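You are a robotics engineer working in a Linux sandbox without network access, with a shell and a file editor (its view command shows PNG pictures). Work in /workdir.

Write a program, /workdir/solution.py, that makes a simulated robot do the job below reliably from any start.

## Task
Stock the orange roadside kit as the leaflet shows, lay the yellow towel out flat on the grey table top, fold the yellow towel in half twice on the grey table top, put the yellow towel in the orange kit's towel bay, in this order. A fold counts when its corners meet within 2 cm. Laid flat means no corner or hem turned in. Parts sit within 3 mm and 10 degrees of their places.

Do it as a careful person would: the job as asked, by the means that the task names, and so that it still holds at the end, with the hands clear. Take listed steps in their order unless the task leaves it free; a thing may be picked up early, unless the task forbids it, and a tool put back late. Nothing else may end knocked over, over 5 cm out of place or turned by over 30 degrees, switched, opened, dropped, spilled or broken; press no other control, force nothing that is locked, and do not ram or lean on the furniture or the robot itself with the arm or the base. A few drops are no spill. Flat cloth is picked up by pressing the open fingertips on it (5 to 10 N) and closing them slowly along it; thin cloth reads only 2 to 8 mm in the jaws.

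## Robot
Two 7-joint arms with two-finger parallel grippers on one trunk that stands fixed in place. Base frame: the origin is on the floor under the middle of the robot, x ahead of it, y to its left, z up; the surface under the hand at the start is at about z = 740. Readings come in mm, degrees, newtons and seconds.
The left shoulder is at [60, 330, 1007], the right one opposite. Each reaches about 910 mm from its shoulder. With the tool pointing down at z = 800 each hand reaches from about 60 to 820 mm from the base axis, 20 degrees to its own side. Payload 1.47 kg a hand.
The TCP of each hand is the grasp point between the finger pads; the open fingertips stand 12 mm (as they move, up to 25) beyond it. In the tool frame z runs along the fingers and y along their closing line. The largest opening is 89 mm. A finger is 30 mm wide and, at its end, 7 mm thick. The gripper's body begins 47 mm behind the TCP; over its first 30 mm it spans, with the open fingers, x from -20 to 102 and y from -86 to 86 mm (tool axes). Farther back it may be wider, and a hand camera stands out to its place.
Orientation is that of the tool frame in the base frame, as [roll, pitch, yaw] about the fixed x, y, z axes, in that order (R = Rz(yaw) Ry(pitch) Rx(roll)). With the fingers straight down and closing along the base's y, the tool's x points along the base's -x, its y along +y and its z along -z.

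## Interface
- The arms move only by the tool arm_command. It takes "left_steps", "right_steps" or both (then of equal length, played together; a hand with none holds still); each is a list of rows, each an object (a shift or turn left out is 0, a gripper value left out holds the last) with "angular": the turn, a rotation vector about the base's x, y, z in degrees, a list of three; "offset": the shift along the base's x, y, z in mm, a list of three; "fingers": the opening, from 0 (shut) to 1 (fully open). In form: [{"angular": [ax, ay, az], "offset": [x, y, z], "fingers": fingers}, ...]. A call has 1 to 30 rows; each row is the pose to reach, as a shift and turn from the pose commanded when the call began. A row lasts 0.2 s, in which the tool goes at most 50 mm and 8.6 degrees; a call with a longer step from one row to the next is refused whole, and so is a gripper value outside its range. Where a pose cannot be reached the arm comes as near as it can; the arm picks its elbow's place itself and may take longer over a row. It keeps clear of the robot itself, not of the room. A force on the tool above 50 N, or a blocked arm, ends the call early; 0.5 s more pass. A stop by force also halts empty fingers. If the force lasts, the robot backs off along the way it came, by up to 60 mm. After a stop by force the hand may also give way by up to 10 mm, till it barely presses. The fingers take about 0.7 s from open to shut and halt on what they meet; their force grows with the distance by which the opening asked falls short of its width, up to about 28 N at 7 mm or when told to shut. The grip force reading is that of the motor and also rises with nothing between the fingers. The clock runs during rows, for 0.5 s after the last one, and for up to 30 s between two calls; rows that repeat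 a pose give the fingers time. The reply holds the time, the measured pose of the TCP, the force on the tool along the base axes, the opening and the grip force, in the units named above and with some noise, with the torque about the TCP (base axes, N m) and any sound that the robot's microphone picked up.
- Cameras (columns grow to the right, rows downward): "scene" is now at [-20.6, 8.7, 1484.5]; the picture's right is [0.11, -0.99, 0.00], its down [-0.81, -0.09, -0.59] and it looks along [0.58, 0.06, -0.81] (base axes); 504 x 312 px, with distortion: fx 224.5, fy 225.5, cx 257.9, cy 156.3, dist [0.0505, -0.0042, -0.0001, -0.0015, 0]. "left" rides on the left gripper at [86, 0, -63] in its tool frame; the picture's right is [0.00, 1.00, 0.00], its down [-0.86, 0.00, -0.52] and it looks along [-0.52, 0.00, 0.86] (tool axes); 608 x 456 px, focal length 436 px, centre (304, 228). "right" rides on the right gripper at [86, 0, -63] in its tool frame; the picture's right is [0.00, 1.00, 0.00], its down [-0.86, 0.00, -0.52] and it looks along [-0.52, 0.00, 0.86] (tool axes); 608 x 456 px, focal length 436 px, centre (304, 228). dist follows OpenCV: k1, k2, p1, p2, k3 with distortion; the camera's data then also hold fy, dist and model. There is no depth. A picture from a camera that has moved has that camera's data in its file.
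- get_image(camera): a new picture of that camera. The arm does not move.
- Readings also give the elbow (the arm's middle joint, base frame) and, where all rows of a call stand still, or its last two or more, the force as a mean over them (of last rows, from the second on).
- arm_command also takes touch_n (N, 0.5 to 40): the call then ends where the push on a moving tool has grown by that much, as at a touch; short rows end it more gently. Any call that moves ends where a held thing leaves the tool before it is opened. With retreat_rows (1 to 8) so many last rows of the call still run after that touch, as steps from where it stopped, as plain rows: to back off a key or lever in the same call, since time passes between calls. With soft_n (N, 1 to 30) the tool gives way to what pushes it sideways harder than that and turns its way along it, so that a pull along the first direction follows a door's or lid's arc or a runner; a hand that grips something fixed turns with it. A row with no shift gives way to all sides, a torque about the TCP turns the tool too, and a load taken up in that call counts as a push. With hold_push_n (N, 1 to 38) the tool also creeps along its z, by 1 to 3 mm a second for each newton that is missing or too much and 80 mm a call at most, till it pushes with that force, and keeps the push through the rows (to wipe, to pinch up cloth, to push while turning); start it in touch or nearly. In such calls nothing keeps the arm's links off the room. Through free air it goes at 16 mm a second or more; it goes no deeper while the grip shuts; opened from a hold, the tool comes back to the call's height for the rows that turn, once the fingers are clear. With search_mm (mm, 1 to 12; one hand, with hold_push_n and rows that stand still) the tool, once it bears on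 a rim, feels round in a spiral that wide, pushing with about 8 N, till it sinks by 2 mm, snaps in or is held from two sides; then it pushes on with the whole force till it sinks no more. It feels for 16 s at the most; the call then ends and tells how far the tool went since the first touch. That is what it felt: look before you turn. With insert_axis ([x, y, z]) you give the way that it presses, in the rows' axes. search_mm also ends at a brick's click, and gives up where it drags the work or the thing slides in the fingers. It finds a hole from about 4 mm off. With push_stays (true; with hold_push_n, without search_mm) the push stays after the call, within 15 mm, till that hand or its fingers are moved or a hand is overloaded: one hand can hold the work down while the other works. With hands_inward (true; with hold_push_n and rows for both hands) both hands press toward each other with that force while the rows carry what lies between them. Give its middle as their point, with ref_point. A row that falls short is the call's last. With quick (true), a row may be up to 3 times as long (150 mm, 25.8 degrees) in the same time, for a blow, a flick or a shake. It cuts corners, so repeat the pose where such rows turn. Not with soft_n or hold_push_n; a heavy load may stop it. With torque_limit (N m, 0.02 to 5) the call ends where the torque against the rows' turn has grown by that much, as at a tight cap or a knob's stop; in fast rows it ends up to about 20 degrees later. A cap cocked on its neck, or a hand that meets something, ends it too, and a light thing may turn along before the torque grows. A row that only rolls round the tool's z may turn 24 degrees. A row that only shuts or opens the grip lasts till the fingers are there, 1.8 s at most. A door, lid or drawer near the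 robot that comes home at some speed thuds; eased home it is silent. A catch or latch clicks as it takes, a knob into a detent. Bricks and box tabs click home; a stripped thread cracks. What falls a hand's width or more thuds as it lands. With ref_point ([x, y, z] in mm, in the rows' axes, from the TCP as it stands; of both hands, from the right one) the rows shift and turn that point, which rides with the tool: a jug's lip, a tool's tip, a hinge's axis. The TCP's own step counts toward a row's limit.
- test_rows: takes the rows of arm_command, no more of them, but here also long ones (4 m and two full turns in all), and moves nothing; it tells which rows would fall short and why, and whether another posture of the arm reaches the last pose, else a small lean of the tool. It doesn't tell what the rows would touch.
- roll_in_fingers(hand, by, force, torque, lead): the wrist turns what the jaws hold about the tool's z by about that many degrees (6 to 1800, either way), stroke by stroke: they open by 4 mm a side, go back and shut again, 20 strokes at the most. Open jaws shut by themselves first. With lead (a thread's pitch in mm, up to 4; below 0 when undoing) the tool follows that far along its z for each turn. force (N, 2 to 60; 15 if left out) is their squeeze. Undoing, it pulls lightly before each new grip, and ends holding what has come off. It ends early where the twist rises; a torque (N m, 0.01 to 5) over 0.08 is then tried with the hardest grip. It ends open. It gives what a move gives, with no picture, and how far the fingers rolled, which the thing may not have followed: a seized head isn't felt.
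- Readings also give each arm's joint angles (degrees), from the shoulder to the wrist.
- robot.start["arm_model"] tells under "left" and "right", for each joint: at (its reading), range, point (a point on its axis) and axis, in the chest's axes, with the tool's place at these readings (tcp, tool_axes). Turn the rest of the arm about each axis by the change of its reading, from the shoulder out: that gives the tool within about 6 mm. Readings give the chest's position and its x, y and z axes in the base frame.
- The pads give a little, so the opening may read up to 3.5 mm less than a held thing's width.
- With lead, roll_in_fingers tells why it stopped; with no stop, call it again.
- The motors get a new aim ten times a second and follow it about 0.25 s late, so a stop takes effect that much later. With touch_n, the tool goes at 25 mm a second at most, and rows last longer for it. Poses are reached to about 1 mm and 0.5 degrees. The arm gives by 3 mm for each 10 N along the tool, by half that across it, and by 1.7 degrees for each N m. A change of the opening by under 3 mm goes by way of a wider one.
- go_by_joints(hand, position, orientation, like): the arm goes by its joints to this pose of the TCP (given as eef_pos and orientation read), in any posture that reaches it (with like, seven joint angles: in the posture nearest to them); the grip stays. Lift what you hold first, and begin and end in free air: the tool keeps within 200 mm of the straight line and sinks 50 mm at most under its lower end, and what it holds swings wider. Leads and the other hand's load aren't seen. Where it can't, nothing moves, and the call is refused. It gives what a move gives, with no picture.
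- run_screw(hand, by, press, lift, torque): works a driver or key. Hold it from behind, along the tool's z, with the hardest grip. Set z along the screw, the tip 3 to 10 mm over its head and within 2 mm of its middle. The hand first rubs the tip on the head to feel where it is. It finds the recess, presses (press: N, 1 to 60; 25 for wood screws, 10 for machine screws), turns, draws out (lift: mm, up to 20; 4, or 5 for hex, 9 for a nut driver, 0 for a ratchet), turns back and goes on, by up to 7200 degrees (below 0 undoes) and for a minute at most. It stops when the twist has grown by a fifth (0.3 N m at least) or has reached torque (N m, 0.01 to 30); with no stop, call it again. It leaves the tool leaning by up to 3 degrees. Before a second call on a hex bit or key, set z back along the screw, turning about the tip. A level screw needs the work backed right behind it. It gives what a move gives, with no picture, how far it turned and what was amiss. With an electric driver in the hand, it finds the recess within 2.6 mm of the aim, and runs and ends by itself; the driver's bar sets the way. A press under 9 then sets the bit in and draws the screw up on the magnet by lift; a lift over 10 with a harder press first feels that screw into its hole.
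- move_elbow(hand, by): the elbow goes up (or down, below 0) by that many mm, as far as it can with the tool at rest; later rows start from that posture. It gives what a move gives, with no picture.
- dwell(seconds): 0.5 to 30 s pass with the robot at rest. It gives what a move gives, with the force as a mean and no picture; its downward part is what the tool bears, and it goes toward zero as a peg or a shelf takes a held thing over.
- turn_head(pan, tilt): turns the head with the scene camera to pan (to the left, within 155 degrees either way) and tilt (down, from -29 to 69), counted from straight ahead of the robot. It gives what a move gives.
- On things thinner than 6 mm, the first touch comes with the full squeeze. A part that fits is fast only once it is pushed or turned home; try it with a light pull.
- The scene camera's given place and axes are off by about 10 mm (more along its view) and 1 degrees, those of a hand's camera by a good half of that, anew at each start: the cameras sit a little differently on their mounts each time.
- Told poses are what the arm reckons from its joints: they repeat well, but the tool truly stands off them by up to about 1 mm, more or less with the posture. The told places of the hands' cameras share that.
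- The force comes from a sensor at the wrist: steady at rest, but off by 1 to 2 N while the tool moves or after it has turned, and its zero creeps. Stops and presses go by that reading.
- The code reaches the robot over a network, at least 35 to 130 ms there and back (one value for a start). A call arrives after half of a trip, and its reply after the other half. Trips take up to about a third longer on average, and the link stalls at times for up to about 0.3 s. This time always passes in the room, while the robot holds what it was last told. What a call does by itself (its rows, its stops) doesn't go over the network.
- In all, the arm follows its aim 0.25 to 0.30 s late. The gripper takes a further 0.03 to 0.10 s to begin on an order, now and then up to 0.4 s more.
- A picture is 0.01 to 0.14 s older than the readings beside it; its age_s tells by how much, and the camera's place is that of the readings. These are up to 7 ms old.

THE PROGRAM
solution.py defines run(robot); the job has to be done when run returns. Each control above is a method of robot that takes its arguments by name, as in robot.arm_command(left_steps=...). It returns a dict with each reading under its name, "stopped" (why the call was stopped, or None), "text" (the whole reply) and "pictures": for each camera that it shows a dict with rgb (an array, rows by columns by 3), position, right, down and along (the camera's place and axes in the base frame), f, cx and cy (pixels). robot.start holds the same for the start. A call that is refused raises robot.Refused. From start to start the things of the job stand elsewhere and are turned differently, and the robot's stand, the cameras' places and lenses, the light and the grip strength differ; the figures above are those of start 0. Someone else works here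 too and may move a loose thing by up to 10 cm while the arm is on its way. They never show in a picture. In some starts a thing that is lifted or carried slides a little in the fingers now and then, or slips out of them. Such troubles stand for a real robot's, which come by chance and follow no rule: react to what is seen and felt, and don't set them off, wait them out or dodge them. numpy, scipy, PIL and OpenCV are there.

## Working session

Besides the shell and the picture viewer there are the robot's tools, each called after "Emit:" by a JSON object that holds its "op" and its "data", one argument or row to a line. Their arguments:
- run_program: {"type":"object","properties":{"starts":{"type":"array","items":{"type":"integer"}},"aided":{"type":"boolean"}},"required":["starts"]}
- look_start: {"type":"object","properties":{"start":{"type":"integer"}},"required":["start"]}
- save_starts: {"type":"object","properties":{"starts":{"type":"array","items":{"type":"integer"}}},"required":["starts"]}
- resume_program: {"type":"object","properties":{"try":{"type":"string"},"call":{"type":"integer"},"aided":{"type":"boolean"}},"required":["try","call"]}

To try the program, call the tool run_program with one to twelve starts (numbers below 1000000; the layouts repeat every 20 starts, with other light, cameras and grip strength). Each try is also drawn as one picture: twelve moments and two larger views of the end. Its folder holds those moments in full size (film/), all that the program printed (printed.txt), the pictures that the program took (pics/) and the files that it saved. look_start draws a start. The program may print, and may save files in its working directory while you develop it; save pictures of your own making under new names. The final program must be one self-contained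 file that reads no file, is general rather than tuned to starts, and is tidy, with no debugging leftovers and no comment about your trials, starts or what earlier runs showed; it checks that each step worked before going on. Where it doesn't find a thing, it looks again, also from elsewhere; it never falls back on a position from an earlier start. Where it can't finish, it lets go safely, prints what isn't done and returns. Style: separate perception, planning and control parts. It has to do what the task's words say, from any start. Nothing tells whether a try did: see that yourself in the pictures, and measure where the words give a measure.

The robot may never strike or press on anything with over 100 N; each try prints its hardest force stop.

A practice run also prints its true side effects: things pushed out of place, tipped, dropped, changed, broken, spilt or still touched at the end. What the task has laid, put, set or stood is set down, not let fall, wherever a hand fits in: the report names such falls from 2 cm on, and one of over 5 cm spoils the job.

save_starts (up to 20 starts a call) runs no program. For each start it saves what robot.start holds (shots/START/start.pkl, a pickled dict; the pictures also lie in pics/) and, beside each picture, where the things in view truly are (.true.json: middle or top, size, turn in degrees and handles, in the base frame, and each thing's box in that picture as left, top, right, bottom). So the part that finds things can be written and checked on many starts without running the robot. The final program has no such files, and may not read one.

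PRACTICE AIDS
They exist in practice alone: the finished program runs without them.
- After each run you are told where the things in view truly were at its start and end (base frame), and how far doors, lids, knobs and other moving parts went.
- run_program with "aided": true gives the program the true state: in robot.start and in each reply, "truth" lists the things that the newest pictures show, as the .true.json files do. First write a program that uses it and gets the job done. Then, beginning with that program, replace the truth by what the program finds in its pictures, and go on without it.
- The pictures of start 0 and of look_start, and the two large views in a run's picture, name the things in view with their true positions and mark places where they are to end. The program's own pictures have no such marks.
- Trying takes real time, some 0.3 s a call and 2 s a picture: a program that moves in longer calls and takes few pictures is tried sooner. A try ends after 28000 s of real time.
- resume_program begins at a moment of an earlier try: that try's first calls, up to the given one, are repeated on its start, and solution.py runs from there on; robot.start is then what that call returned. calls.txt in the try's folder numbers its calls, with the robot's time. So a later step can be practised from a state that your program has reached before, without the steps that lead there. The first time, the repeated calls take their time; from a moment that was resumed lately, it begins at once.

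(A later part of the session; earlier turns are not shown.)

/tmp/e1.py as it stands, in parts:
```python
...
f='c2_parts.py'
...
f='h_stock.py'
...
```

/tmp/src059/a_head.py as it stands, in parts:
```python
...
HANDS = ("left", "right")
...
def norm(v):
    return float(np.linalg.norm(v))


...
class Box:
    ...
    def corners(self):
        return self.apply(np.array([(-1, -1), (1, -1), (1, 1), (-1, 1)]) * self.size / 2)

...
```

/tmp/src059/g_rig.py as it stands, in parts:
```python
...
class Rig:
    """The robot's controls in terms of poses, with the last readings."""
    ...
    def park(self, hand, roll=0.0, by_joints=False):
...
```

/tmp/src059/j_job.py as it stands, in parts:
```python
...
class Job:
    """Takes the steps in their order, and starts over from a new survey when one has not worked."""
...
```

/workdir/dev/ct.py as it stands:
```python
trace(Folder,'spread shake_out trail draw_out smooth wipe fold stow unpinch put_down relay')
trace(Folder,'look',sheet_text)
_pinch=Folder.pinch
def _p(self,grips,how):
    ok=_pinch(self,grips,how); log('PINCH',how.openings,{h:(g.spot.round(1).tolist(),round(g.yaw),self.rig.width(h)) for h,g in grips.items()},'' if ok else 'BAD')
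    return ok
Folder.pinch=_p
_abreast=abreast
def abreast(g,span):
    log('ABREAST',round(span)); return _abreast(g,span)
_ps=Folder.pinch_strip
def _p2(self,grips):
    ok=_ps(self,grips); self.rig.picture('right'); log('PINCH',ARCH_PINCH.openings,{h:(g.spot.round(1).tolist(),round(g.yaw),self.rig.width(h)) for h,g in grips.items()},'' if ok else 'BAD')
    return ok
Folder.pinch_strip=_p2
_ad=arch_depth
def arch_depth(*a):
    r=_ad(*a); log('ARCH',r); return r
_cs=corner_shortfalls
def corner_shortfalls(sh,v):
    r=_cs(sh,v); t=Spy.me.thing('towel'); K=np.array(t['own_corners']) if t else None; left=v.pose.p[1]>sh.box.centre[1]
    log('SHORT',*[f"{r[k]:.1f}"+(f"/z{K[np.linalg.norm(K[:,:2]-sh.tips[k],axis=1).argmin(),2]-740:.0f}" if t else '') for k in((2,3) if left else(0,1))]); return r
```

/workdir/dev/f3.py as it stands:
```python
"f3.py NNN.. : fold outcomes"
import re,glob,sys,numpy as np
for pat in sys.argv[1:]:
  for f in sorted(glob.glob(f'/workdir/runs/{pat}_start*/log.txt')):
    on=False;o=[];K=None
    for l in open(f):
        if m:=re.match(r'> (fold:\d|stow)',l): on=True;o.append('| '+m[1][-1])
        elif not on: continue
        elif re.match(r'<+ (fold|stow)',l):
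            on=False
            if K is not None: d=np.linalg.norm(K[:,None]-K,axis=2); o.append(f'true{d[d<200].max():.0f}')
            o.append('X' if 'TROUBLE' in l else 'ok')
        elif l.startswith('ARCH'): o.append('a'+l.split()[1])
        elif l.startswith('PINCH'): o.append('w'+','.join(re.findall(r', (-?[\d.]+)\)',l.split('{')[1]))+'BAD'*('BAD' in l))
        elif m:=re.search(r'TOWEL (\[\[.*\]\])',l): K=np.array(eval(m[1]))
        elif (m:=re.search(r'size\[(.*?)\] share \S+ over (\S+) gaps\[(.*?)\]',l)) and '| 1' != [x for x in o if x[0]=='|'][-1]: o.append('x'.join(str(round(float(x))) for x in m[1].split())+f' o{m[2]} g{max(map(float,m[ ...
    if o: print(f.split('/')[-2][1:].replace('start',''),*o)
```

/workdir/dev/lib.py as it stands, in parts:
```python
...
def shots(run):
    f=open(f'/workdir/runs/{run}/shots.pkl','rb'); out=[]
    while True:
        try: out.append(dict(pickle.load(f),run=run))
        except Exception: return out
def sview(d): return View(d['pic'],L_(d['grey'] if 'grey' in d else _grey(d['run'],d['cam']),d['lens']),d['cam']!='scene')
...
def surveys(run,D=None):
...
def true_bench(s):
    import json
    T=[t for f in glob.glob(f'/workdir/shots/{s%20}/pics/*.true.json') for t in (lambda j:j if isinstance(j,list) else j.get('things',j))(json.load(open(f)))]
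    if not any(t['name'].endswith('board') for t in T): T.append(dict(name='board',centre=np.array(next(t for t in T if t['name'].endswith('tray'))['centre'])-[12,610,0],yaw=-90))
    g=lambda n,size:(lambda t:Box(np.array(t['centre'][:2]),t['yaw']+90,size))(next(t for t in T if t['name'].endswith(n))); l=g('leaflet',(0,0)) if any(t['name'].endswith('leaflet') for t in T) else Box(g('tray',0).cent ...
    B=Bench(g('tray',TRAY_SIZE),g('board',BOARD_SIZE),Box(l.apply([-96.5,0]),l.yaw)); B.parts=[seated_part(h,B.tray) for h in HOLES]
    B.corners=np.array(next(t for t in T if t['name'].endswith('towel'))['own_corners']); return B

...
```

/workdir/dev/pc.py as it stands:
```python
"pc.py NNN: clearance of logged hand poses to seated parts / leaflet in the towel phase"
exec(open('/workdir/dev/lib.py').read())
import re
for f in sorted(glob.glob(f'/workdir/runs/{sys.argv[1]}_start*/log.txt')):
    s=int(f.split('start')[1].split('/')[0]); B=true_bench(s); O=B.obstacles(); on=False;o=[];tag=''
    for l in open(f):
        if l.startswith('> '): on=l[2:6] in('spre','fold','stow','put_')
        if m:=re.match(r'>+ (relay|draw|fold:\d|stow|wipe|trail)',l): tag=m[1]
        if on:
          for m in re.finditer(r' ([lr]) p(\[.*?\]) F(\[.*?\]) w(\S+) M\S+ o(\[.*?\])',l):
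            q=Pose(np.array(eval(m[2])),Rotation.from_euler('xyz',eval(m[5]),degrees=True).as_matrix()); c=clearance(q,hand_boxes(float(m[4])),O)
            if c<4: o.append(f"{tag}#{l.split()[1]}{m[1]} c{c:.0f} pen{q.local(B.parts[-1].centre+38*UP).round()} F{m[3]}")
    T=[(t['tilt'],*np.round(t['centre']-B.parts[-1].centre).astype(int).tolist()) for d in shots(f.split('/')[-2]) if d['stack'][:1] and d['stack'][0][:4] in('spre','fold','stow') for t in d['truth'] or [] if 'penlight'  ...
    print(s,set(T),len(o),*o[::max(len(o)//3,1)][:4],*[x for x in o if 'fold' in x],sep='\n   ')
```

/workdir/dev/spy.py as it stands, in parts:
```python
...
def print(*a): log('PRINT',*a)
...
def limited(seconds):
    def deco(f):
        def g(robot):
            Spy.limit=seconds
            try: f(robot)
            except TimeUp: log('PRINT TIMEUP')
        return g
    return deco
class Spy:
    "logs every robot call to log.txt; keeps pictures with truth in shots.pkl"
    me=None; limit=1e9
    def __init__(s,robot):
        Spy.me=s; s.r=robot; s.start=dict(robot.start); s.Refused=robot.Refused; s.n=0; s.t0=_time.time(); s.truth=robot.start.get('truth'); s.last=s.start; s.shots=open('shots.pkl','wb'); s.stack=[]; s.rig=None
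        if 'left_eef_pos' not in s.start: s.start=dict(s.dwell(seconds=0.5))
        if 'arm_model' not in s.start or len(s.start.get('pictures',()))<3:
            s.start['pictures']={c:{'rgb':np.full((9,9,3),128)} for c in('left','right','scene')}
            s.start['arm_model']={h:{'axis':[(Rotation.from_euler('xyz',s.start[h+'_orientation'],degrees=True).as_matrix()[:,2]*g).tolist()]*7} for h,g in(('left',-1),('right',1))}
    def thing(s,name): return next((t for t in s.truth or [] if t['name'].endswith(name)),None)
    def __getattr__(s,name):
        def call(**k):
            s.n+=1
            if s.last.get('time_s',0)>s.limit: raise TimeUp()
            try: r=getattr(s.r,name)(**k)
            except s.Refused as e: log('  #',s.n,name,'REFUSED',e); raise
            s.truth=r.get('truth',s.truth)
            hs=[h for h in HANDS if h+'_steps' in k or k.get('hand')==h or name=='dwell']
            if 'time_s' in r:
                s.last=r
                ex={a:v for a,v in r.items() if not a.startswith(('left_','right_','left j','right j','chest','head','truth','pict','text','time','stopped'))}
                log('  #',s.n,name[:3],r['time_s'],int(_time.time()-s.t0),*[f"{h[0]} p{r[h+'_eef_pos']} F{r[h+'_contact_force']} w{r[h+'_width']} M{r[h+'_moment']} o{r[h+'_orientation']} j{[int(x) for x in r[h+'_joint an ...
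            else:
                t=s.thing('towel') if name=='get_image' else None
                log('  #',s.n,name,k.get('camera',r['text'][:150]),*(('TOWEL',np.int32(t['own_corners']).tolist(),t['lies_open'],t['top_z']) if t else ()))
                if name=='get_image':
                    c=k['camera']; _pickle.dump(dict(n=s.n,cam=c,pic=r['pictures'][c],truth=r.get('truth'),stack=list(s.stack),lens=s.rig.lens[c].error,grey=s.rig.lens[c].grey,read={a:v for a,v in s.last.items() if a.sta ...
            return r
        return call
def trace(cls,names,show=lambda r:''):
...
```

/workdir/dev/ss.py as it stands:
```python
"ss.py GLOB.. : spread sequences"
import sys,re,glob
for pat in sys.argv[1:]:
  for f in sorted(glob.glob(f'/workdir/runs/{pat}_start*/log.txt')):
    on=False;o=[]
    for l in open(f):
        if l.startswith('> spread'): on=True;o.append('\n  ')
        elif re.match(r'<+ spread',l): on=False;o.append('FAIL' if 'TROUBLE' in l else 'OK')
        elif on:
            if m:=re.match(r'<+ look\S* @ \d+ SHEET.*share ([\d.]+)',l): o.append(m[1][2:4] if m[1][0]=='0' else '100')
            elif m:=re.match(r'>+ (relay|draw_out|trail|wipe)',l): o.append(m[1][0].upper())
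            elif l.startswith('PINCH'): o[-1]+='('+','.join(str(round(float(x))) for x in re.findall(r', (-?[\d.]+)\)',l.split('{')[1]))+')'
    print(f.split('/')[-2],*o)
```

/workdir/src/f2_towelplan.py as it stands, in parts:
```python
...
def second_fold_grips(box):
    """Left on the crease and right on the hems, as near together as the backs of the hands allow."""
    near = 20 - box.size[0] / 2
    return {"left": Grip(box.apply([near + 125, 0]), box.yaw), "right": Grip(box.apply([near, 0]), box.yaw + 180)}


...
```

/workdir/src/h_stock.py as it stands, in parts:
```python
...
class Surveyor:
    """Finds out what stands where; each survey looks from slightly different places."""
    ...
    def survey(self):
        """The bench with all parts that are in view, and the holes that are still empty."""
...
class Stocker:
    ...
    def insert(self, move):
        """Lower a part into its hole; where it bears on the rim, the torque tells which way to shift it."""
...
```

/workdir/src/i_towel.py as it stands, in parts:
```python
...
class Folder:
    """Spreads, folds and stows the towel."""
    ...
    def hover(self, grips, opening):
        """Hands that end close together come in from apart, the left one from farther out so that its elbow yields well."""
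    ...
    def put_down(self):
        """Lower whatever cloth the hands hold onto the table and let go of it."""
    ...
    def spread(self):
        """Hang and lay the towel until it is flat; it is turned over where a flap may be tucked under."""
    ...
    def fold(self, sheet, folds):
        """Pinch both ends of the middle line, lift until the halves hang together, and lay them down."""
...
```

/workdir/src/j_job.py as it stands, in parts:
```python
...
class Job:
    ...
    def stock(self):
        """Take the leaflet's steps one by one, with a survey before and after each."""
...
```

```bash
cd /workdir && cat > dev/fake.py <<'E'
"a robot that obeys at once and replays stored pictures; for catching crashes"
class Fake:
    class Refused(Exception): pass
    def __init__(s,pics):
        s.start=pickle.load(open('/workdir/shots/0/start.pkl','rb')); s.r=dict(s.start,stopped=None); s.pics=pics; s.n=0
    def arm_command(s,**k):
        s.n+=1; s.r=dict(s.r)
        for h in HANDS:
            if h+'_steps' in k:
                R=k[h+'_steps']; o=np.array([[0,0,0]]+[r['offset'] for r in R]); assert np.linalg.norm(np.diff(o,axis=0),axis=1).max()<(150 if k.get('quick') else 50)
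                s.r[h+'_eef_pos']=(s.r[h+'_eef_pos']+o[-1]).tolist()
                s.r[h+'_orientation']=(Rotation.from_rotvec(R[-1]['angular'],degrees=True)*Rotation.from_euler('xyz',s.r[h+'_orientation'],degrees=True)).as_euler('xyz',degrees=True).tolist()
                if 'fingers' in R[-1]: s.r[h+'_width']=max(R[-1]['fingers']*89,3)
        return s.r
    def go_by_joints(s,hand,position,orientation,like): s.r=dict(s.r); s.r[hand+'_eef_pos']=position; s.r[hand+'_orientation']=orientation; s.r[hand+'_joint angles']=like; return s.r
    def turn_head(s,**k): return s.r
    def get_image(s,camera): return {'pictures':{camera:s.pics(camera)}}
E
cat > /tmp/a.py <<'E'
exec(open('/workdir/dev/lib.py').read()); exec(open('/workdir/dev/fake.py').read())
D=shots('059_start207'); L=iter([d for d in D if d['stack'] and d['stack'][-1].startswith('look') and d['n']>620])
B=true_bench(7); rig=Rig(Fake(lambda c:None)); F=Folder(rig,B); last=None
def pic(c):
    global last
    if sys._getframe(1).f_code.co_name=='look': last=next(L)
    return sview(last)
rig.picture=pic
for n in 'trail shake_out draw_out relay'.split():
    def w(n=n,f=getattr(F,n)):
        def g(*a): r=f(*a); print(n,r); return r
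        return g
    setattr(F,n,w())
s=F.spread(); print(s.raised); s=F.fold(s,1); F.hover(second_fold_grips(s.box),48); print('ok')
print([np.round(true_bench(s).corners.mean(0)[:2]).tolist() for s in range(20)],file=open('/tmp/lay.txt','w'))
g=list(surveys('059_start207',D))[1][-1]; P={c:[d['pic'] for d in g if d['cam']==c] for c in('left','right','scene')}; P['right'].insert(7,P['right'][6])
J=Job(Fake(lambda c:P[c].pop(0))); J.surveyor.calibrated=set(HANDS)
for d in g: J.rig.lens[d['cam']].error=d['lens']; J.rig.lens[d['cam']].grey=d['grey']
J.stock(); print(J.undone)
E
python3 /tmp/a.py; cat /tmp/lay.txt
```

```text
trail [ 471.7 -113.1]
trail [ 471.7 -113.1]
trail [ 471.7 -113.1]
shake_out (array([484.3, 219.9]), array([ 471.7, -113.1]))
draw_out (array([366.3,  57.7]), array([504.3, 161.8]))
relay [280.2  38.5]
relay [488.2  38.5]
()
ok
[[508.0, 128.0], [535.0, -19.0], [508.0, -25.0], [500.0, 96.0], [552.0, 80.0], [388.0, 157.0], [482.0, -18.0], [456.0, 60.0], [574.0, 102.0], [594.0, 135.0], [518.0, -73.0], [619.0, -20.0], [489.0, 49.0], [485.0, -50.0], [475.0, 70.0], [463.0, -67.0], [484.0, 86.0], [552.0, 106.0], [472.0, 93.0], [500.0, 49.0]]Traceback (most recent call last):
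  File "/tmp/a.py", line 19, in <module>
    J.stock(); print(J.undone)
    ~~~~~~~^^
  File "<string>", line 2408, in stock
  File "<string>", line 2092, in stock
  File "<string>", line 2071, in bring
  File "<string>", line 1968, in inspect
  File "<string>", line 1962, in look
  File "<string>", line 1740, in picture
  File "<string>", line 17, in get_image
  File "/tmp/a.py", line 17, in <lambda>
    J=Job(Fake(lambda c:P[c].pop(0))); J.surveyor.calibrated=set(HANDS)
                        ~~~~~~~~^^^
IndexError: pop from empty list
```

```bash
cd /workdir && cat > dev/mix.py <<E
trace(Folder,'move_aside')
_LAY=np.array($(cat /tmp/lay.txt))
_run=run
def _cloth(S):
    rig=Rig(S); globals()['find_parts']=lambda *a:[]
    bench,_=Surveyor(rig).survey(); F=Folder(rig,bench)
    for t in range(5):
        try:
            sheet=F.fold(F.spread(),1)
            if t!=1: F.fold(sheet,2)
        except (Trouble,S.Refused) as e:
            print(e); F.put_down()
            for h in HANDS: rig.park(h)
def _mix(robot):
    S=Spy(robot); lay=np.linalg.norm(_LAY-np.mean(S.thing('towel')['own_corners'],axis=0)[:2],axis=1).argmin()
    (_cloth if lay in(6,10,15) else _run)(S)
Spy.real=2800
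run=limited(1800)(_mix)
E
sed -i "s/me=None; limit=1e9/me=None; limit=real=1e9/; s/if s.last.get('time_s',0)>s.limit: raise/if s.last.get('time_s',0)>s.limit or _time.time()-s.t0>s.real: raise/" dev/spy.py
sh dev/mk.sh dev/pt.py dev/ct.py dev/mix.py
```

```text
(no output)
```

Emit:
{"op": "run_program", "data": {
  "starts": [221,225,237,238,6,26,46,10,30,50,15,35],
  "aided": true
}}

```text
start 221: the program ran to its end; ended at 1435 s after 820 calls; force stops 0; side effects: rk towel is still touched; picture: runs/060_start221/film.png
truly, at the start (base frame, mm): green grease pot middle [578.0, -351.0, 767.0], turned -106.0 degrees; red tape roll middle [473.0, -478.0, 749.0], turned -105.0 degrees; spare wheel bearing middle [736.0, -181.0, 750.0], turned 29.0 degrees; yellow paste bottle middle [526.0, -158.0, 774.0], turned -83.0 degrees; gold wheel nut middle [679.0, -165.0, 755.0], turned -118.0 degrees; gold wheel nut middle [602.0, -467.0, 755.0], turned 33.0 degrees; gold wheel nut middle [432.0, -64.0, 755.0], turned -69.0 degrees; blue penlight middle [409.0, -297.0, 787.0], turned 34.0 degrees; yellow towel middle [516.0, 7.0, 756.0], its own corners [[595.0, 84.0, 741.0], [591.0, -76.0, 741.0], [500.0, -109.0, 741.0], [454.0, 24.0, 741.0]], 36% lying open; grey table top top [720.0, -5.0, 740.0], turned -90.0 degrees; orange kit's towel bay top [507.0, 305.0, 744.0], turned -90.0 degrees; spares board middle [529.0, -314.0, 744.0], turned -89.0 degrees; orange kit tray middle [572.0, 305.0, 750.0], turned -90.0 degrees
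truly, at the end (base frame, mm): red tape roll middle [700.0, 305.0, 753.0], turned -10.0 degrees; spare wheel bearing middle [699.0, 239.0, 754.0], turned 109.0 degrees; gold wheel nut middle [638.0, 305.0, 759.0], turned 30.0 degrees; gold wheel nut middle [637.0, 264.0, 759.0], turned -92.0 degrees; blue penlight middle [637.0, 222.0, 782.0], turned 98.0 degrees; yellow towel middle [478.0, 4.0, 747.0], its own corners [[401.0, 110.0, 744.0], [408.0, -147.0, 741.0], [580.0, -107.0, 743.0], [423.0, 96.0, 765.0]], 47% lying open; grey table top top [720.0, -5.0, 740.0], turned -90.0 degrees; orange kit's towel bay top [507.0, 305.0, 744.0], turned -90.0 degrees; spares board middle [529.0, -314.0, 744.0], turned -89.0 degrees; orange kit tray middle [572.0, 305.0, 750.0], turned -90.0 degrees

start 225: the program ran to its end; ended at 1214 s after 739 calls; force stops 0; side effects: none; picture: runs/060_start225/film.png
truly, at the start (base frame, mm): green grease pot middle [397.0, -115.0, 767.0], turned 21.0 degrees; red tape roll middle [497.0, -63.0, 757.0], turned -146.0 degrees; spare wheel bearing middle [264.0, 55.0, 750.0], turned 27.0 degrees; yellow paste bottle middle [618.0, 74.0, 774.0], turned 30.0 degrees; gold wheel nut middle [597.0, -225.0, 750.0], turned -100.0 degrees; gold wheel nut middle [584.0, -294.0, 755.0], turned -58.0 degrees; gold wheel nut middle [305.0, -207.0, 764.0], turned -139.0 degrees; blue penlight middle [349.0, -17.0, 778.0], turned -103.0 degrees; yellow towel middle [359.0, 169.0, 755.0], its own corners [[401.0, 273.0, 741.0], [469.0, 135.0, 741.0], [397.0, 80.0, 741.0], [286.0, 141.0, 741.0]], 38% lying open; grey table top top [570.0, 145.0, 740.0], turned -90.0 degrees; orange kit's towel bay top [357.0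, 455.0, 744.0], turned -90.0 degrees; orange kit tray middle [422.0, 455.0, 750.0], turned -90.0 degrees; spares board middle [410.0, -155.0, 744.0], turned -90.0 degrees; roadside kit leaflet middle [785.0, 76.0, 873.0], turned -83.0 degrees
truly, at the end (base frame, mm): green grease pot middle [551.0, 521.0, 762.0], turned -86.0 degrees; red tape roll middle [550.0, 455.0, 753.0], turned -132.0 degrees; spare wheel bearing middle [550.0, 389.0, 754.0], turned 175.0 degrees; yellow paste bottle middle [489.0, 538.0, 778.0], turned -90.0 degrees; gold wheel nut middle [488.0, 413.0, 759.0], turned -30.0 degrees; gold wheel nut middle [488.0, 455.0, 759.0], turned 89.0 degrees; gold wheel nut middle [489.0, 495.0, 759.0], turned -31.0 degrees; blue penlight middle [487.0, 372.0, 782.0], turned -58.0 degrees; yellow towel middle [348.0, 452.0, 748.0], its own corners [[278.0, 383.0, 747.0], [280.0, 380.0, 748.0], [278.0, 383.0, 749.0], [279.0, 385.0, 745.0]], 27% lying open; grey table top top [570.0, 145.0, 740.0], turned -90.0 degrees; orange kit's towel bay top [357.0, 455.0, 744.0], turned -90.0 degrees; orange kit tray middle [422.0, 455.0, 750.0], turned -90.0 degrees

start 237: the program ran to its end; ended at 815 s after 533 calls; force stops 0; side effects: none; picture: runs/060_start237/film.png
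truly, at the start (base frame, mm): green grease pot middle [568.0, -66.0, 758.0], turned 71.0 degrees; red tape roll middle [868.0, -187.0, 749.0], turned 154.0 degrees; spare wheel bearing middle [478.0, -172.0, 759.0], turned 49.0 degrees; yellow paste bottle middle [800.0, -249.0, 774.0], turned -114.0 degrees; gold wheel nut middle [463.0, -230.0, 764.0], turned -109.0 degrees; gold wheel nut middle [651.0, -250.0, 764.0], turned -145.0 degrees; gold wheel nut middle [594.0, -370.0, 755.0], turned -96.0 degrees; blue penlight middle [545.0, -134.0, 787.0], turned -56.0 degrees; yellow towel middle [520.0, 123.0, 756.0], its own corners [[569.0, 224.0, 741.0], [622.0, 82.0, 741.0], [543.0, -1.0, 745.0], [475.0, 117.0, 741.0]], 37% lying open; grey table top top [720.0, 95.0, 740.0], turned -90.0 degrees; orange kit's towel bay top [507.0, 405.0, 744.0], turned -90.0 degrees; orange kit tray middle [572.0, 405.0, 750.0], turned -90.0 degrees
truly, at the end (base frame, mm): red tape roll middle [700.0, 405.0, 753.0], turned 143.0 degrees; spare wheel bearing middle [700.0, 339.0, 754.0], turned 81.0 degrees; yellow paste bottle middle [800.0, -249.0, 774.0], turned -114.0 degrees; gold wheel nut middle [463.0, -236.0, 764.0], turned -109.0 degrees; gold wheel nut middle [651.0, -250.0, 764.0], turned -145.0 degrees; gold wheel nut middle [594.0, -370.0, 755.0], turned -96.0 degrees; blue penlight middle [545.0, -134.0, 787.0], turned -56.0 degrees; yellow towel middle [591.0, -46.0, 768.0], its own corners [[593.0, -41.0, 741.0], [545.0, -19.0, 742.0], [668.0, -102.0, 741.0], [523.0, -115.0, 742.0]], 25% lying open; grey table top top [720.0, 95.0, 740.0], turned -90.0 degrees; orange kit's towel bay top [507.0, 405.0, 744.0], turned -90.0 degrees; orange kit tray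 middle [572.0, 405.0, 750.0], turned -90.0 degrees

start 238: the program ran to its end; ended at 1286 s after 741 calls; force stops 0; side effects: none; picture: runs/060_start238/film.png
truly, at the start (base frame, mm): green grease pot middle [408.0, -102.0, 763.0], turned 2.0 degrees; red tape roll middle [271.0, -23.0, 749.0], turned -107.0 degrees; spare wheel bearing middle [704.0, -180.0, 750.0], turned 50.0 degrees; yellow paste bottle middle [478.0, -357.0, 774.0], turned 47.0 degrees; gold wheel nut middle [553.0, -259.0, 764.0], turned -60.0 degrees; gold wheel nut middle [423.0, -253.0, 764.0], turned -66.0 degrees; gold wheel nut middle [529.0, -57.0, 755.0], turned -156.0 degrees; blue penlight middle [358.0, -404.0, 778.0], turned 85.0 degrees; yellow towel middle [456.0, 123.0, 755.0], its own corners [[540.0, 189.0, 741.0], [539.0, 41.0, 741.0], [416.0, 9.0, 741.0], [394.0, 132.0, 741.0]], 37% lying open; grey table top top [570.0, 95.0, 740.0], turned -90.0 degrees; orange kit's towel bay top [357.0, 405.0, 744.0], turned -90.0 degrees; spares board middle [410.0, -205.0, 744.0], turned -90.0 degrees; orange kit tray middle [422.0, 405.0, 750.0], turned -90.0 degrees; roadside kit leaflet middle [746.0, 155.0, 873.0], turned -91.0 degrees
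truly, at the end (base frame, mm): green grease pot middle [549.0, 471.0, 762.0], turned -90.0 degrees; red tape roll middle [550.0, 405.0, 753.0], turned -34.0 degrees; spare wheel bearing middle [550.0, 339.0, 754.0], turned 128.0 degrees; yellow paste bottle middle [487.0, 487.0, 778.0], turned -92.0 degrees; gold wheel nut middle [488.0, 446.0, 759.0], turned 90.0 degrees; gold wheel nut middle [488.0, 404.0, 759.0], turned 90.0 degrees; gold wheel nut middle [488.0, 363.0, 759.0], turned -29.0 degrees; blue penlight middle [488.0, 321.0, 782.0], turned -172.0 degrees; yellow towel middle [347.0, 398.0, 748.0], its own corners [[276.0, 330.0, 747.0], [278.0, 328.0, 747.0], [274.0, 331.0, 751.0], [277.0, 331.0, 745.0]], 27% lying open; grey table top top [570.0, 95.0, 740.0], turned -90.0 degrees; orange kit's towel bay top [357.0, 405.0, 744.0], turned -90.0 degrees; orange kit tray middle [422.0, 405.0, 750.0], turned -90.0 degrees; spares board middle [410.0, -205.0, 744.0], turned -90.0 degrees

start 6: the program ran to its end; ended at 885 s after 512 calls; force stops 0; side effects: rk towel is still touched; picture: runs/060_start6/film.png
truly, at the start (base frame, mm): green grease pot middle [456.0, -196.0, 767.0], turned 120.0 degrees; red tape roll middle [792.0, -237.0, 749.0], turned 77.0 degrees; spare wheel bearing middle [727.0, -320.0, 750.0], turned -34.0 degrees; yellow paste bottle middle [445.0, -412.0, 774.0], turned 178.0 degrees; gold wheel nut middle [516.0, -391.0, 755.0], turned 69.0 degrees; gold wheel nut middle [371.0, -321.0, 764.0], turned -61.0 degrees; gold wheel nut middle [675.0, -130.0, 755.0], turned 51.0 degrees; blue penlight middle [690.0, -398.0, 778.0], turned 30.0 degrees; yellow towel middle [468.0, 3.0, 755.0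], its own corners [[546.0, 80.0, 741.0], [539.0, -78.0, 741.0], [451.0, -109.0, 741.0], [393.0, 37.0, 742.0]], 37% lying open; grey table top top [670.0, 45.0, 740.0], turned -90.0 degrees; orange kit's towel bay top [457.0, 355.0, 744.0], turned -90.0 degrees; orange kit tray middle [522.0, 355.0, 750.0], turned -90.0 degrees; roadside kit leaflet middle [841.0, 95.0, 873.0], turned -89.0 degrees
truly, at the end (base frame, mm): green grease pot middle [456.0, -196.0, 767.0], turned 120.0 degrees; red tape roll middle [792.0, -237.0, 749.0], turned 77.0 degrees; spare wheel bearing middle [727.0, -320.0, 750.0], turned -34.0 degrees; yellow paste bottle middle [445.0, -412.0, 774.0], turned 178.0 degrees; gold wheel nut middle [516.0, -391.0, 755.0], turned 69.0 degrees; gold wheel nut middle [371.0, -321.0, 764.0], turned -61.0 degrees; gold wheel nut middle [696.0, -132.0, 755.0], turned 36.0 degrees; blue penlight middle [690.0, -398.0, 778.0], turned 30.0 degrees; yellow towel middle [408.0, 131.0, 758.0], its own corners [[415.0, 246.0, 742.0], [386.0, 175.0, 801.0], [356.0, -48.0, 768.0], [392.0, 186.0, 755.0]], 33% lying open; grey table top top [670.0, 45.0, 740.0], turned -90.0 degrees; orange kit's towel bay top [457.0, 355.0, 744.0], turned -90.0 degrees; orange kit tray middle [522.0, 355.0, 750.0], turned -90.0 degrees; spares board middle [510.0, -255.0, 744.0], turned -90.0 degrees

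start 26: the program ran to its end; ended at 908 s after 495 calls; force stops 0; side effects: rk towel is still touched; picture: runs/060_start26/film.png
truly, at the start (base frame, mm): green grease pot middle [456.0, -196.0, 767.0], turned 120.0 degrees; red tape roll middle [792.0, -237.0, 749.0], turned 77.0 degrees; spare wheel bearing middle [727.0, -320.0, 750.0], turned -34.0 degrees; yellow paste bottle middle [445.0, -412.0, 774.0], turned 178.0 degrees; gold wheel nut middle [516.0, -391.0, 755.0], turned 69.0 degrees; gold wheel nut middle [371.0, -321.0, 764.0], turned -61.0 degrees; gold wheel nut middle [675.0, -130.0, 755.0], turned 51.0 degrees; blue penlight middle [690.0, -398.0, 778.0], turned 30.0 degrees; yellow towel middle [468.0, 3.0, 755.0], its own corners [[546.0, 80.0, 741.0], [539.0, -78.0, 741.0], [451.0, -109.0, 741.0], [393.0, 37.0, 742.0]], 37% lying open; grey table top top [670.0, 45.0, 740.0], turned -90.0 degrees; orange kit's towel bay top [457.0, 355.0, 744.0], turned -90.0 degrees; spares board middle [510.0, -255.0, 744.0], turned -90.0 degrees; orange kit tray middle [522.0, 355.0, 750.0], turned -90.0 degrees
truly, at the end (base frame, mm): green grease pot middle [456.0, -196.0, 767.0], turned 120.0 degrees; red tape roll middle [792.0, -237.0, 749.0], turned 77.0 degrees; spare wheel bearing middle [727.0, -320.0, 750.0], turned -34.0 degrees; yellow paste bottle middle [445.0, -412.0, 774.0], turned 178.0 degrees; gold wheel nut middle [516.0, -391.0, 755.0], turned 69.0 degrees; gold wheel nut middle [371.0, -321.0, 764.0], turned -61.0 degrees; gold wheel nut middle [675.0, -130.0, 755.0], turned 51.0 degrees; blue penlight middle [690.0, -398.0, 778.0], turned 30.0 degrees; yellow towel middle [510.0, 38.0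, 742.0], its own corners [[627.0, -109.0, 741.0], [371.0, -107.0, 750.0], [371.0, 187.0, 744.0], [626.0, 185.0, 741.0]], 90% lying open; grey table top top [670.0, 45.0, 740.0], turned -90.0 degrees; orange kit's towel bay top [457.0, 355.0, 744.0], turned -90.0 degrees; spares board middle [510.0, -255.0, 744.0], turned -90.0 degrees; orange kit tray middle [522.0, 355.0, 750.0], turned -90.0 degrees; roadside kit leaflet middle [841.0, 95.0, 873.0], turned -89.0 degrees

start 46: the program ran to its end; ended at 975 s after 519 calls; force stops 0; side effects: none; picture: runs/060_start46/film.png
truly, at the start (base frame, mm): green grease pot middle [456.0, -196.0, 767.0], turned 120.0 degrees; red tape roll middle [792.0, -237.0, 749.0], turned 77.0 degrees; spare wheel bearing middle [727.0, -320.0, 750.0], turned -34.0 degrees; yellow paste bottle middle [445.0, -412.0, 774.0], turned 178.0 degrees; gold wheel nut middle [516.0, -391.0, 755.0], turned 69.0 degrees; gold wheel nut middle [371.0, -321.0, 764.0], turned -61.0 degrees; gold wheel nut middle [675.0, -130.0, 755.0], turned 51.0 degrees; blue penlight middle [690.0, -398.0, 778.0], turned 30.0 degrees; yellow towel middle [468.0, 3.0, 755.0], its own corners [[546.0, 80.0, 741.0], [539.0, -78.0, 741.0], [451.0, -109.0, 741.0], [393.0, 37.0, 742.0]], 37% lying open; grey table top top [670.0, 45.0, 740.0], turned -90.0 degrees; orange kit's towel bay top [457.0, 355.0, 744.0], turned -90.0 degrees; spares board middle [510.0, -255.0, 744.0], turned -90.0 degrees; orange kit tray middle [522.0, 355.0, 750.0], turned -90.0 degrees
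truly, at the end (base frame, mm): green grease pot middle [456.0, -196.0, 767.0], turned 120.0 degrees; yellow paste bottle middle [445.0, -412.0, 774.0], turned 178.0 degrees; gold wheel nut middle [516.0, -391.0, 755.0], turned 69.0 degrees; gold wheel nut middle [371.0, -321.0, 764.0], turned -61.0 degrees; gold wheel nut middle [675.0, -130.0, 755.0], turned 51.0 degrees; blue penlight middle [690.0, -398.0, 778.0], turned 30.0 degrees; yellow towel middle [426.0, 6.0, 745.0], its own corners [[359.0, -71.0, 744.0], [364.0, -68.0, 741.0], [356.0, -58.0, 741.0], [362.0, -67.0, 746.0]], 26% lying open; grey table top top [670.0, 45.0, 740.0], turned -90.0 degrees; orange kit's towel bay top [457.0, 355.0, 744.0], turned -90.0 degrees; spares board middle [510.0, -255.0, 744.0], turned -90.0 degrees; orange kit tray middle [522.0, 355.0, 750.0], turned -90.0 degrees

start 10: the program ran to its end; ended at 1005 s after 563 calls; force stops 0; side effects: rk towel is still touched; picture: runs/060_start10/film.png
truly, at the start (base frame, mm): green grease pot middle [312.0, -256.0, 764.0], turned -8.0 degrees; red tape roll middle [522.0, -519.0, 749.0], turned 96.0 degrees; spare wheel bearing middle [620.0, -326.0, 756.0], turned -131.0 degrees; yellow paste bottle middle [604.0, -496.0, 774.0], turned 63.0 degrees; gold wheel nut middle [419.0, -475.0, 755.0], turned -121.0 degrees; gold wheel nut middle [431.0, -364.0, 764.0], turned -80.0 degrees; gold wheel nut middle [641.0, -217.0, 755.0], turned -47.0 degrees; blue penlight middle [371.0, -519.0, 778.0], turned 18.0 degrees; yellow towel middle [486.0, -63.0, 754.0], its own corners [[509.0, 43.0, 741.0], [605.0, -84.0, 741.0], [531.0, -170.0, 741.0], [427.0, -82.0, 741.0]], 38% lying open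; grey table top top [620.0, -55.0, 740.0], turned -90.0 degrees; orange kit's towel bay top [407.0, 255.0, 744.0], turned -90.0 degrees; spares board middle [460.0, -355.0, 744.0], turned -90.0 degrees; orange kit tray middle [472.0, 255.0, 750.0], turned -90.0 degrees; roadside kit leaflet middle [781.0, -172.0, 873.0], turned -89.0 degrees
truly, at the end (base frame, mm): green grease pot middle [308.0, -258.0, 764.0], turned 7.0 degrees; red tape roll middle [522.0, -519.0, 749.0], turned 96.0 degrees; spare wheel bearing middle [620.0, -326.0, 756.0], turned -131.0 degrees; yellow paste bottle middle [604.0, -496.0, 774.0], turned 63.0 degrees; gold wheel nut middle [419.0, -475.0, 755.0], turned -121.0 degrees; gold wheel nut middle [431.0, -364.0, 764.0], turned -80.0 degrees; gold wheel nut middle [641.0, -217.0, 755.0], turned -47.0 degrees; blue penlight middle [371.0, -519.0, 778.0], turned 18.0 degrees; yellow towel middle [463.0, -58.0, 742.0], its own corners [[548.0, 94.0, 741.0], [324.0, 89.0, 742.0], [328.0, -203.0, 743.0], [541.0, -200.0, 742.0]], 86% lying open; grey table top top [620.0, -55.0, 740.0], turned -90.0 degrees; orange kit's towel bay top [407.0, 255.0, 744.0], turned -90.0 degrees; orange kit tray middle [472.0, 255.0, 750.0], turned -90.0 degrees; roadside kit leaflet middle [781.0, -172.0, 873.0], turned -89.0 degrees; spares board middle [460.0, -355.0, 744.0], turned -90.0 degrees

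start 30: the program ran to its end; ended at 510 s after 265 calls; force stops 0; side effects: none; picture: runs/060_start30/film.png
truly, at the start (base frame, mm): green grease pot middle [312.0, -256.0, 764.0], turned -8.0 degrees; red tape roll middle [522.0, -519.0, 749.0], turned 96.0 degrees; spare wheel bearing middle [620.0, -326.0, 756.0], turned -131.0 degrees; yellow paste bottle middle [604.0, -496.0, 774.0], turned 63.0 degrees; gold wheel nut middle [419.0, -475.0, 755.0], turned -121.0 degrees; gold wheel nut middle [431.0, -364.0, 764.0], turned -80.0 degrees; gold wheel nut middle [641.0, -217.0, 755.0], turned -47.0 degrees; blue penlight middle [371.0, -519.0, 778.0], turned 18.0 degrees; yellow towel middle [486.0, -63.0, 754.0], its own corners [[509.0, 43.0, 741.0], [605.0, -84.0, 741.0], [531.0, -170.0, 741.0], [427.0, -82.0, 741.0]], 38% lying open; grey table top top [620.0, -55.0, 740.0], turned -90.0 degrees; orange kit's towel bay top [407.0, 255.0, 744.0], turned -90.0 degrees; orange kit tray middle [472.0, 255.0, 750.0], turned -90.0 degrees; spares board middle [460.0, -355.0, 744.0], turned -90.0 degrees
truly, at the end (base frame, mm): green grease pot middle [312.0, -256.0, 764.0], turned -8.0 degrees; red tape roll middle [522.0, -519.0, 749.0], turned 96.0 degrees; spare wheel bearing middle [620.0, -326.0, 756.0], turned -131.0 degrees; yellow paste bottle middle [604.0, -496.0, 774.0], turned 63.0 degrees; gold wheel nut middle [419.0, -475.0, 755.0], turned -121.0 degrees; gold wheel nut middle [431.0, -364.0, 764.0], turned -80.0 degrees; gold wheel nut middle [641.0, -217.0, 755.0], turned -46.0 degrees; blue penlight middle [371.0, -519.0, 778.0], turned 18.0 degrees; yellow towel middle [426.0, -66.0, 742.0], its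 own corners [[568.0, -217.0, 741.0], [576.0, 79.0, 741.0], [279.0, 83.0, 741.0], [295.0, -183.0, 754.0]], 99% lying open; grey table top top [620.0, -55.0, 740.0], turned -90.0 degrees; orange kit's towel bay top [407.0, 255.0, 744.0], turned -90.0 degrees; spares board middle [460.0, -355.0, 744.0], turned -90.0 degrees; orange kit tray middle [472.0, 255.0, 750.0], turned -90.0 degrees

start 50: the program ran to its end; ended at 986 s after 560 calls; force stops 0; side effects: rk towel is still touched; picture: runs/060_start50/film.png
truly, at the start (base frame, mm): green grease pot middle [312.0, -256.0, 764.0], turned -8.0 degrees; red tape roll middle [522.0, -519.0, 749.0], turned 96.0 degrees; spare wheel bearing middle [620.0, -326.0, 756.0], turned -131.0 degrees; yellow paste bottle middle [604.0, -496.0, 774.0], turned 63.0 degrees; gold wheel nut middle [419.0, -475.0, 755.0], turned -121.0 degrees; gold wheel nut middle [431.0, -364.0, 764.0], turned -80.0 degrees; gold wheel nut middle [641.0, -217.0, 755.0], turned -47.0 degrees; blue penlight middle [371.0, -519.0, 778.0], turned 18.0 degrees; yellow towel middle [486.0, -63.0, 754.0], its own corners [[509.0, 43.0, 741.0], [605.0, -84.0, 741.0], [531.0, -170.0, 741.0], [427.0, -82.0, 741.0]], 38% lying open; grey table top top [620.0, -55.0, 740.0], turned -90.0 degrees; orange kit's towel bay top [407.0, 255.0, 744.0], turned -90.0 degrees; spares board middle [460.0, -355.0, 744.0], turned -90.0 degrees; roadside kit leaflet middle [781.0, -172.0, 873.0], turned -89.0 degrees; orange kit tray middle [472.0, 255.0, 750.0], turned -90.0 degrees
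truly, at the end (base frame, mm): green grease pot middle [312.0, -256.0, 764.0], turned -8.0 degrees; red tape roll middle [522.0, -519.0, 749.0], turned 96.0 degrees; spare wheel bearing middle [620.0, -326.0, 756.0], turned -131.0 degrees; yellow paste bottle middle [604.0, -496.0, 774.0], turned 63.0 degrees; gold wheel nut middle [419.0, -475.0, 755.0], turned -121.0 degrees; gold wheel nut middle [431.0, -364.0, 764.0], turned -80.0 degrees; gold wheel nut middle [641.0, -217.0, 755.0], turned -47.0 degrees; blue penlight middle [371.0, -519.0, 778.0], turned 18.0 degrees; yellow towel middle [403.0, -49.0, 744.0], its own corners [[522.0, 115.0, 741.0], [559.0, -177.0, 741.0], [308.0, -206.0, 745.0], [266.0, 77.0, 741.0]], 86% lying open; grey table top top [620.0, -55.0, 740.0], turned -90.0 degrees; orange kit's towel bay top [407.0, 255.0, 744.0], turned -90.0 degrees; orange kit tray middle [472.0, 255.0, 750.0], turned -90.0 degrees; spares board middle [460.0, -355.0, 744.0], turned -90.0 degrees; roadside kit leaflet middle [781.0, -172.0, 873.0], turned -89.0 degrees

start 15: the program ran to its end; ended at 1001 s after 517 calls; force stops 0; side effects: none; picture: runs/060_start15/film.png
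truly, at the start (base frame, mm): green grease pot middle [728.0, -286.0, 758.0], turned 99.0 degrees; red tape roll middle [436.0, -338.0, 758.0], turned 113.0 degrees; spare wheel bearing middle [600.0, -206.0, 750.0], turned -63.0 degrees; yellow paste bottle middle [257.0, -499.0, 774.0], turned -3.0 degrees; gold wheel nut middle [327.0, -320.0, 764.0], turned 64.0 degrees; gold wheel nut middle [317.0, -477.0, 755.0], turned 76.0 degrees; gold wheel nut middle [218.0, -292.0, 750.0], turned 104.0 degrees; blue penlight middle [432.0, -247.0, 787.0], turned -47.0 degrees; yellow towel middle [436.0, -56.0, 754.0], its own corners [[478.0, 52.0, 741.0], [542.0, -93.0, 741.0], [471.0, -147.0, 741.0], [361.0, -81.0, 741.0]], 37% lying open; grey table top top [570.0, -55.0, 740.0], turned -90.0 degrees; orange kit's towel bay top [357.0, 255.0, 744.0], turned -90.0 degrees; spares board middle [397.0, -319.0, 744.0], turned -97.0 degrees; orange kit tray middle [422.0, 255.0, 750.0], turned -90.0 degrees; roadside kit leaflet middle [762.0, -8.0, 873.0], turned -93.0 degrees
truly, at the end (base frame, mm): green grease pot middle [728.0, -286.0, 758.0], turned 99.0 degrees; red tape roll middle [436.0, -338.0, 758.0], turned 113.0 degrees; spare wheel bearing middle [600.0, -206.0, 750.0], turned -63.0 degrees; yellow paste bottle middle [257.0, -499.0, 774.0], turned -3.0 degrees; gold wheel nut middle [327.0, -320.0, 764.0], turned 64.0 degrees; gold wheel nut middle [317.0, -477.0, 755.0], turned 76.0 degrees; gold wheel nut middle [218.0, -292.0, 750.0], turned 104.0 degrees; blue penlight middle [432.0, -247.0, 787.0], turned -47.0 degrees; yellow towel middle [429.0, -31.0, 741.0], its own corners [[282.0, 119.0, 741.0], [577.0, 107.0, 742.0], [576.0, -181.0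, 741.0], [281.0, -177.0, 741.0]], 99% lying open; grey table top top [570.0, -55.0, 740.0], turned -90.0 degrees; orange kit's towel bay top [357.0, 262.0, 744.0], turned -89.0 degrees; spares board middle [397.0, -319.0, 744.0], turned -97.0 degrees; orange kit tray middle [422.0, 263.0, 750.0], turned -89.0 degrees

start 35: the program ran to its end; ended at 933 s after 482 calls; force stops 0; side effects: rk towel is still touched; picture: runs/060_start35/film.png
truly, at the start (base frame, mm): green grease pot middle [728.0, -286.0, 758.0], turned 99.0 degrees; red tape roll middle [436.0, -338.0, 758.0], turned 113.0 degrees; spare wheel bearing middle [600.0, -206.0, 750.0], turned -63.0 degrees; gold wheel nut middle [327.0, -320.0, 764.0], turned 64.0 degrees; gold wheel nut middle [218.0, -292.0, 750.0], turned 104.0 degrees; blue penlight middle [432.0, -247.0, 787.0], turned -47.0 degrees; yellow towel middle [436.0, -56.0, 754.0], its own corners [[478.0, 51.0, 741.0], [542.0, -93.0, 741.0], [471.0, -147.0, 741.0], [361.0, -81.0, 741.0]], 37% lying open; grey table top top [570.0, -55.0, 740.0], turned -90.0 degrees; orange kit's towel bay top [357.0, 255.0, 744.0], turned -90.0 degrees; spares board middle [396.0, -319.0, 744.0], turned -97.0 degrees; orange kit tray middle [422.0, 255.0, 750.0], turned -90.0 degrees; roadside kit leaflet middle [762.0, -8.0, 873.0], turned -93.0 degrees
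truly, at the end (base frame, mm): green grease pot middle [728.0, -286.0, 758.0], turned 99.0 degrees; red tape roll middle [436.0, -338.0, 758.0], turned 113.0 degrees; spare wheel bearing middle [600.0, -206.0, 750.0], turned -63.0 degrees; gold wheel nut middle [327.0, -320.0, 764.0], turned 64.0 degrees; gold wheel nut middle [218.0, -292.0, 750.0], turned 104.0 degrees; blue penlight middle [432.0, -247.0, 787.0], turned -47.0 degrees; yellow towel middle [288.0, -15.0, 748.0], its own corners [[352.0, -31.0, 748.0], [257.0, -199.0, 744.0], [369.0, -85.0, 741.0], [236.0, 111.0, 741.0]], 46% lying open; grey table top top [570.0, -55.0, 740.0], turned -90.0 degrees; orange kit's towel bay top [357.0, 265.0, 744.0], turned -89.0 degrees; spares board middle [396.0, -319.0, 744.0], turned -97.0 degrees; orange kit tray middle [422.0, 266.0, 750.0], turned -89.0 degrees
```

```bash
cd /workdir; ls; ls src dev; wc -l src/*; ls -d */060* 2>/dev/null | head -20
```

```text
dev
pics
runs
shots
solution.py
src
start0
dev:
av.py
base0.py
c1.py
c2.py
cal004.pkl
cl.py
ct.py
e1.py
e2.py
e3.py
e4.py
e5.py
e6.py
e7.py
e8.py
e9.py
ed.py
exp.py
f2.py
f3.py
fake.py
ff.py
fv.py
ga.py
gv.py
heaps.pkl
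hv.py
lab.pkl
lab.py
lg.sh
lib.py
lim.py
lp.py
mix.py
mk.sh
mkexp.sh
mont.py
pc.py
pl.py
pt.py
pv.py
r10.py
rs.py
spy.py
sq.py
ss.py
st.py
tk.py
tmpconst.py
tp.py
tpl.py
truth.py
ts.py
ts2.py
tv.py
wp.py
wv.py

src:
a_head.py
b_camera.py
c1_scene.py
c2_parts.py
d1_towelsee.py
d2_bench.py
e_reach.py
f0_bench.py
f1_partplan.py
f2_towelplan.py
g_rig.py
h_stock.py
i_towel.py
j_job.py
   133 src/a_head.py
   218 src/b_camera.py
   117 src/c1_scene.py
   282 src/c2_parts.py
   256 src/d1_towelsee.py
    92 src/d2_bench.py
    92 src/e_reach.py
    64 src/f0_bench.py
   181 src/f1_partplan.py
   227 src/f2_towelplan.py
   206 src/g_rig.py
   218 src/h_stock.py
   277 src/i_towel.py
    74 src/j_job.py
  2437 total
runs/060_start10
runs/060_start15
runs/060_start221
runs/060_start225
runs/060_start237
runs/060_start238
runs/060_start26
runs/060_start30
runs/060_start35
runs/060_start46
runs/060_start50
runs/060_start6
```

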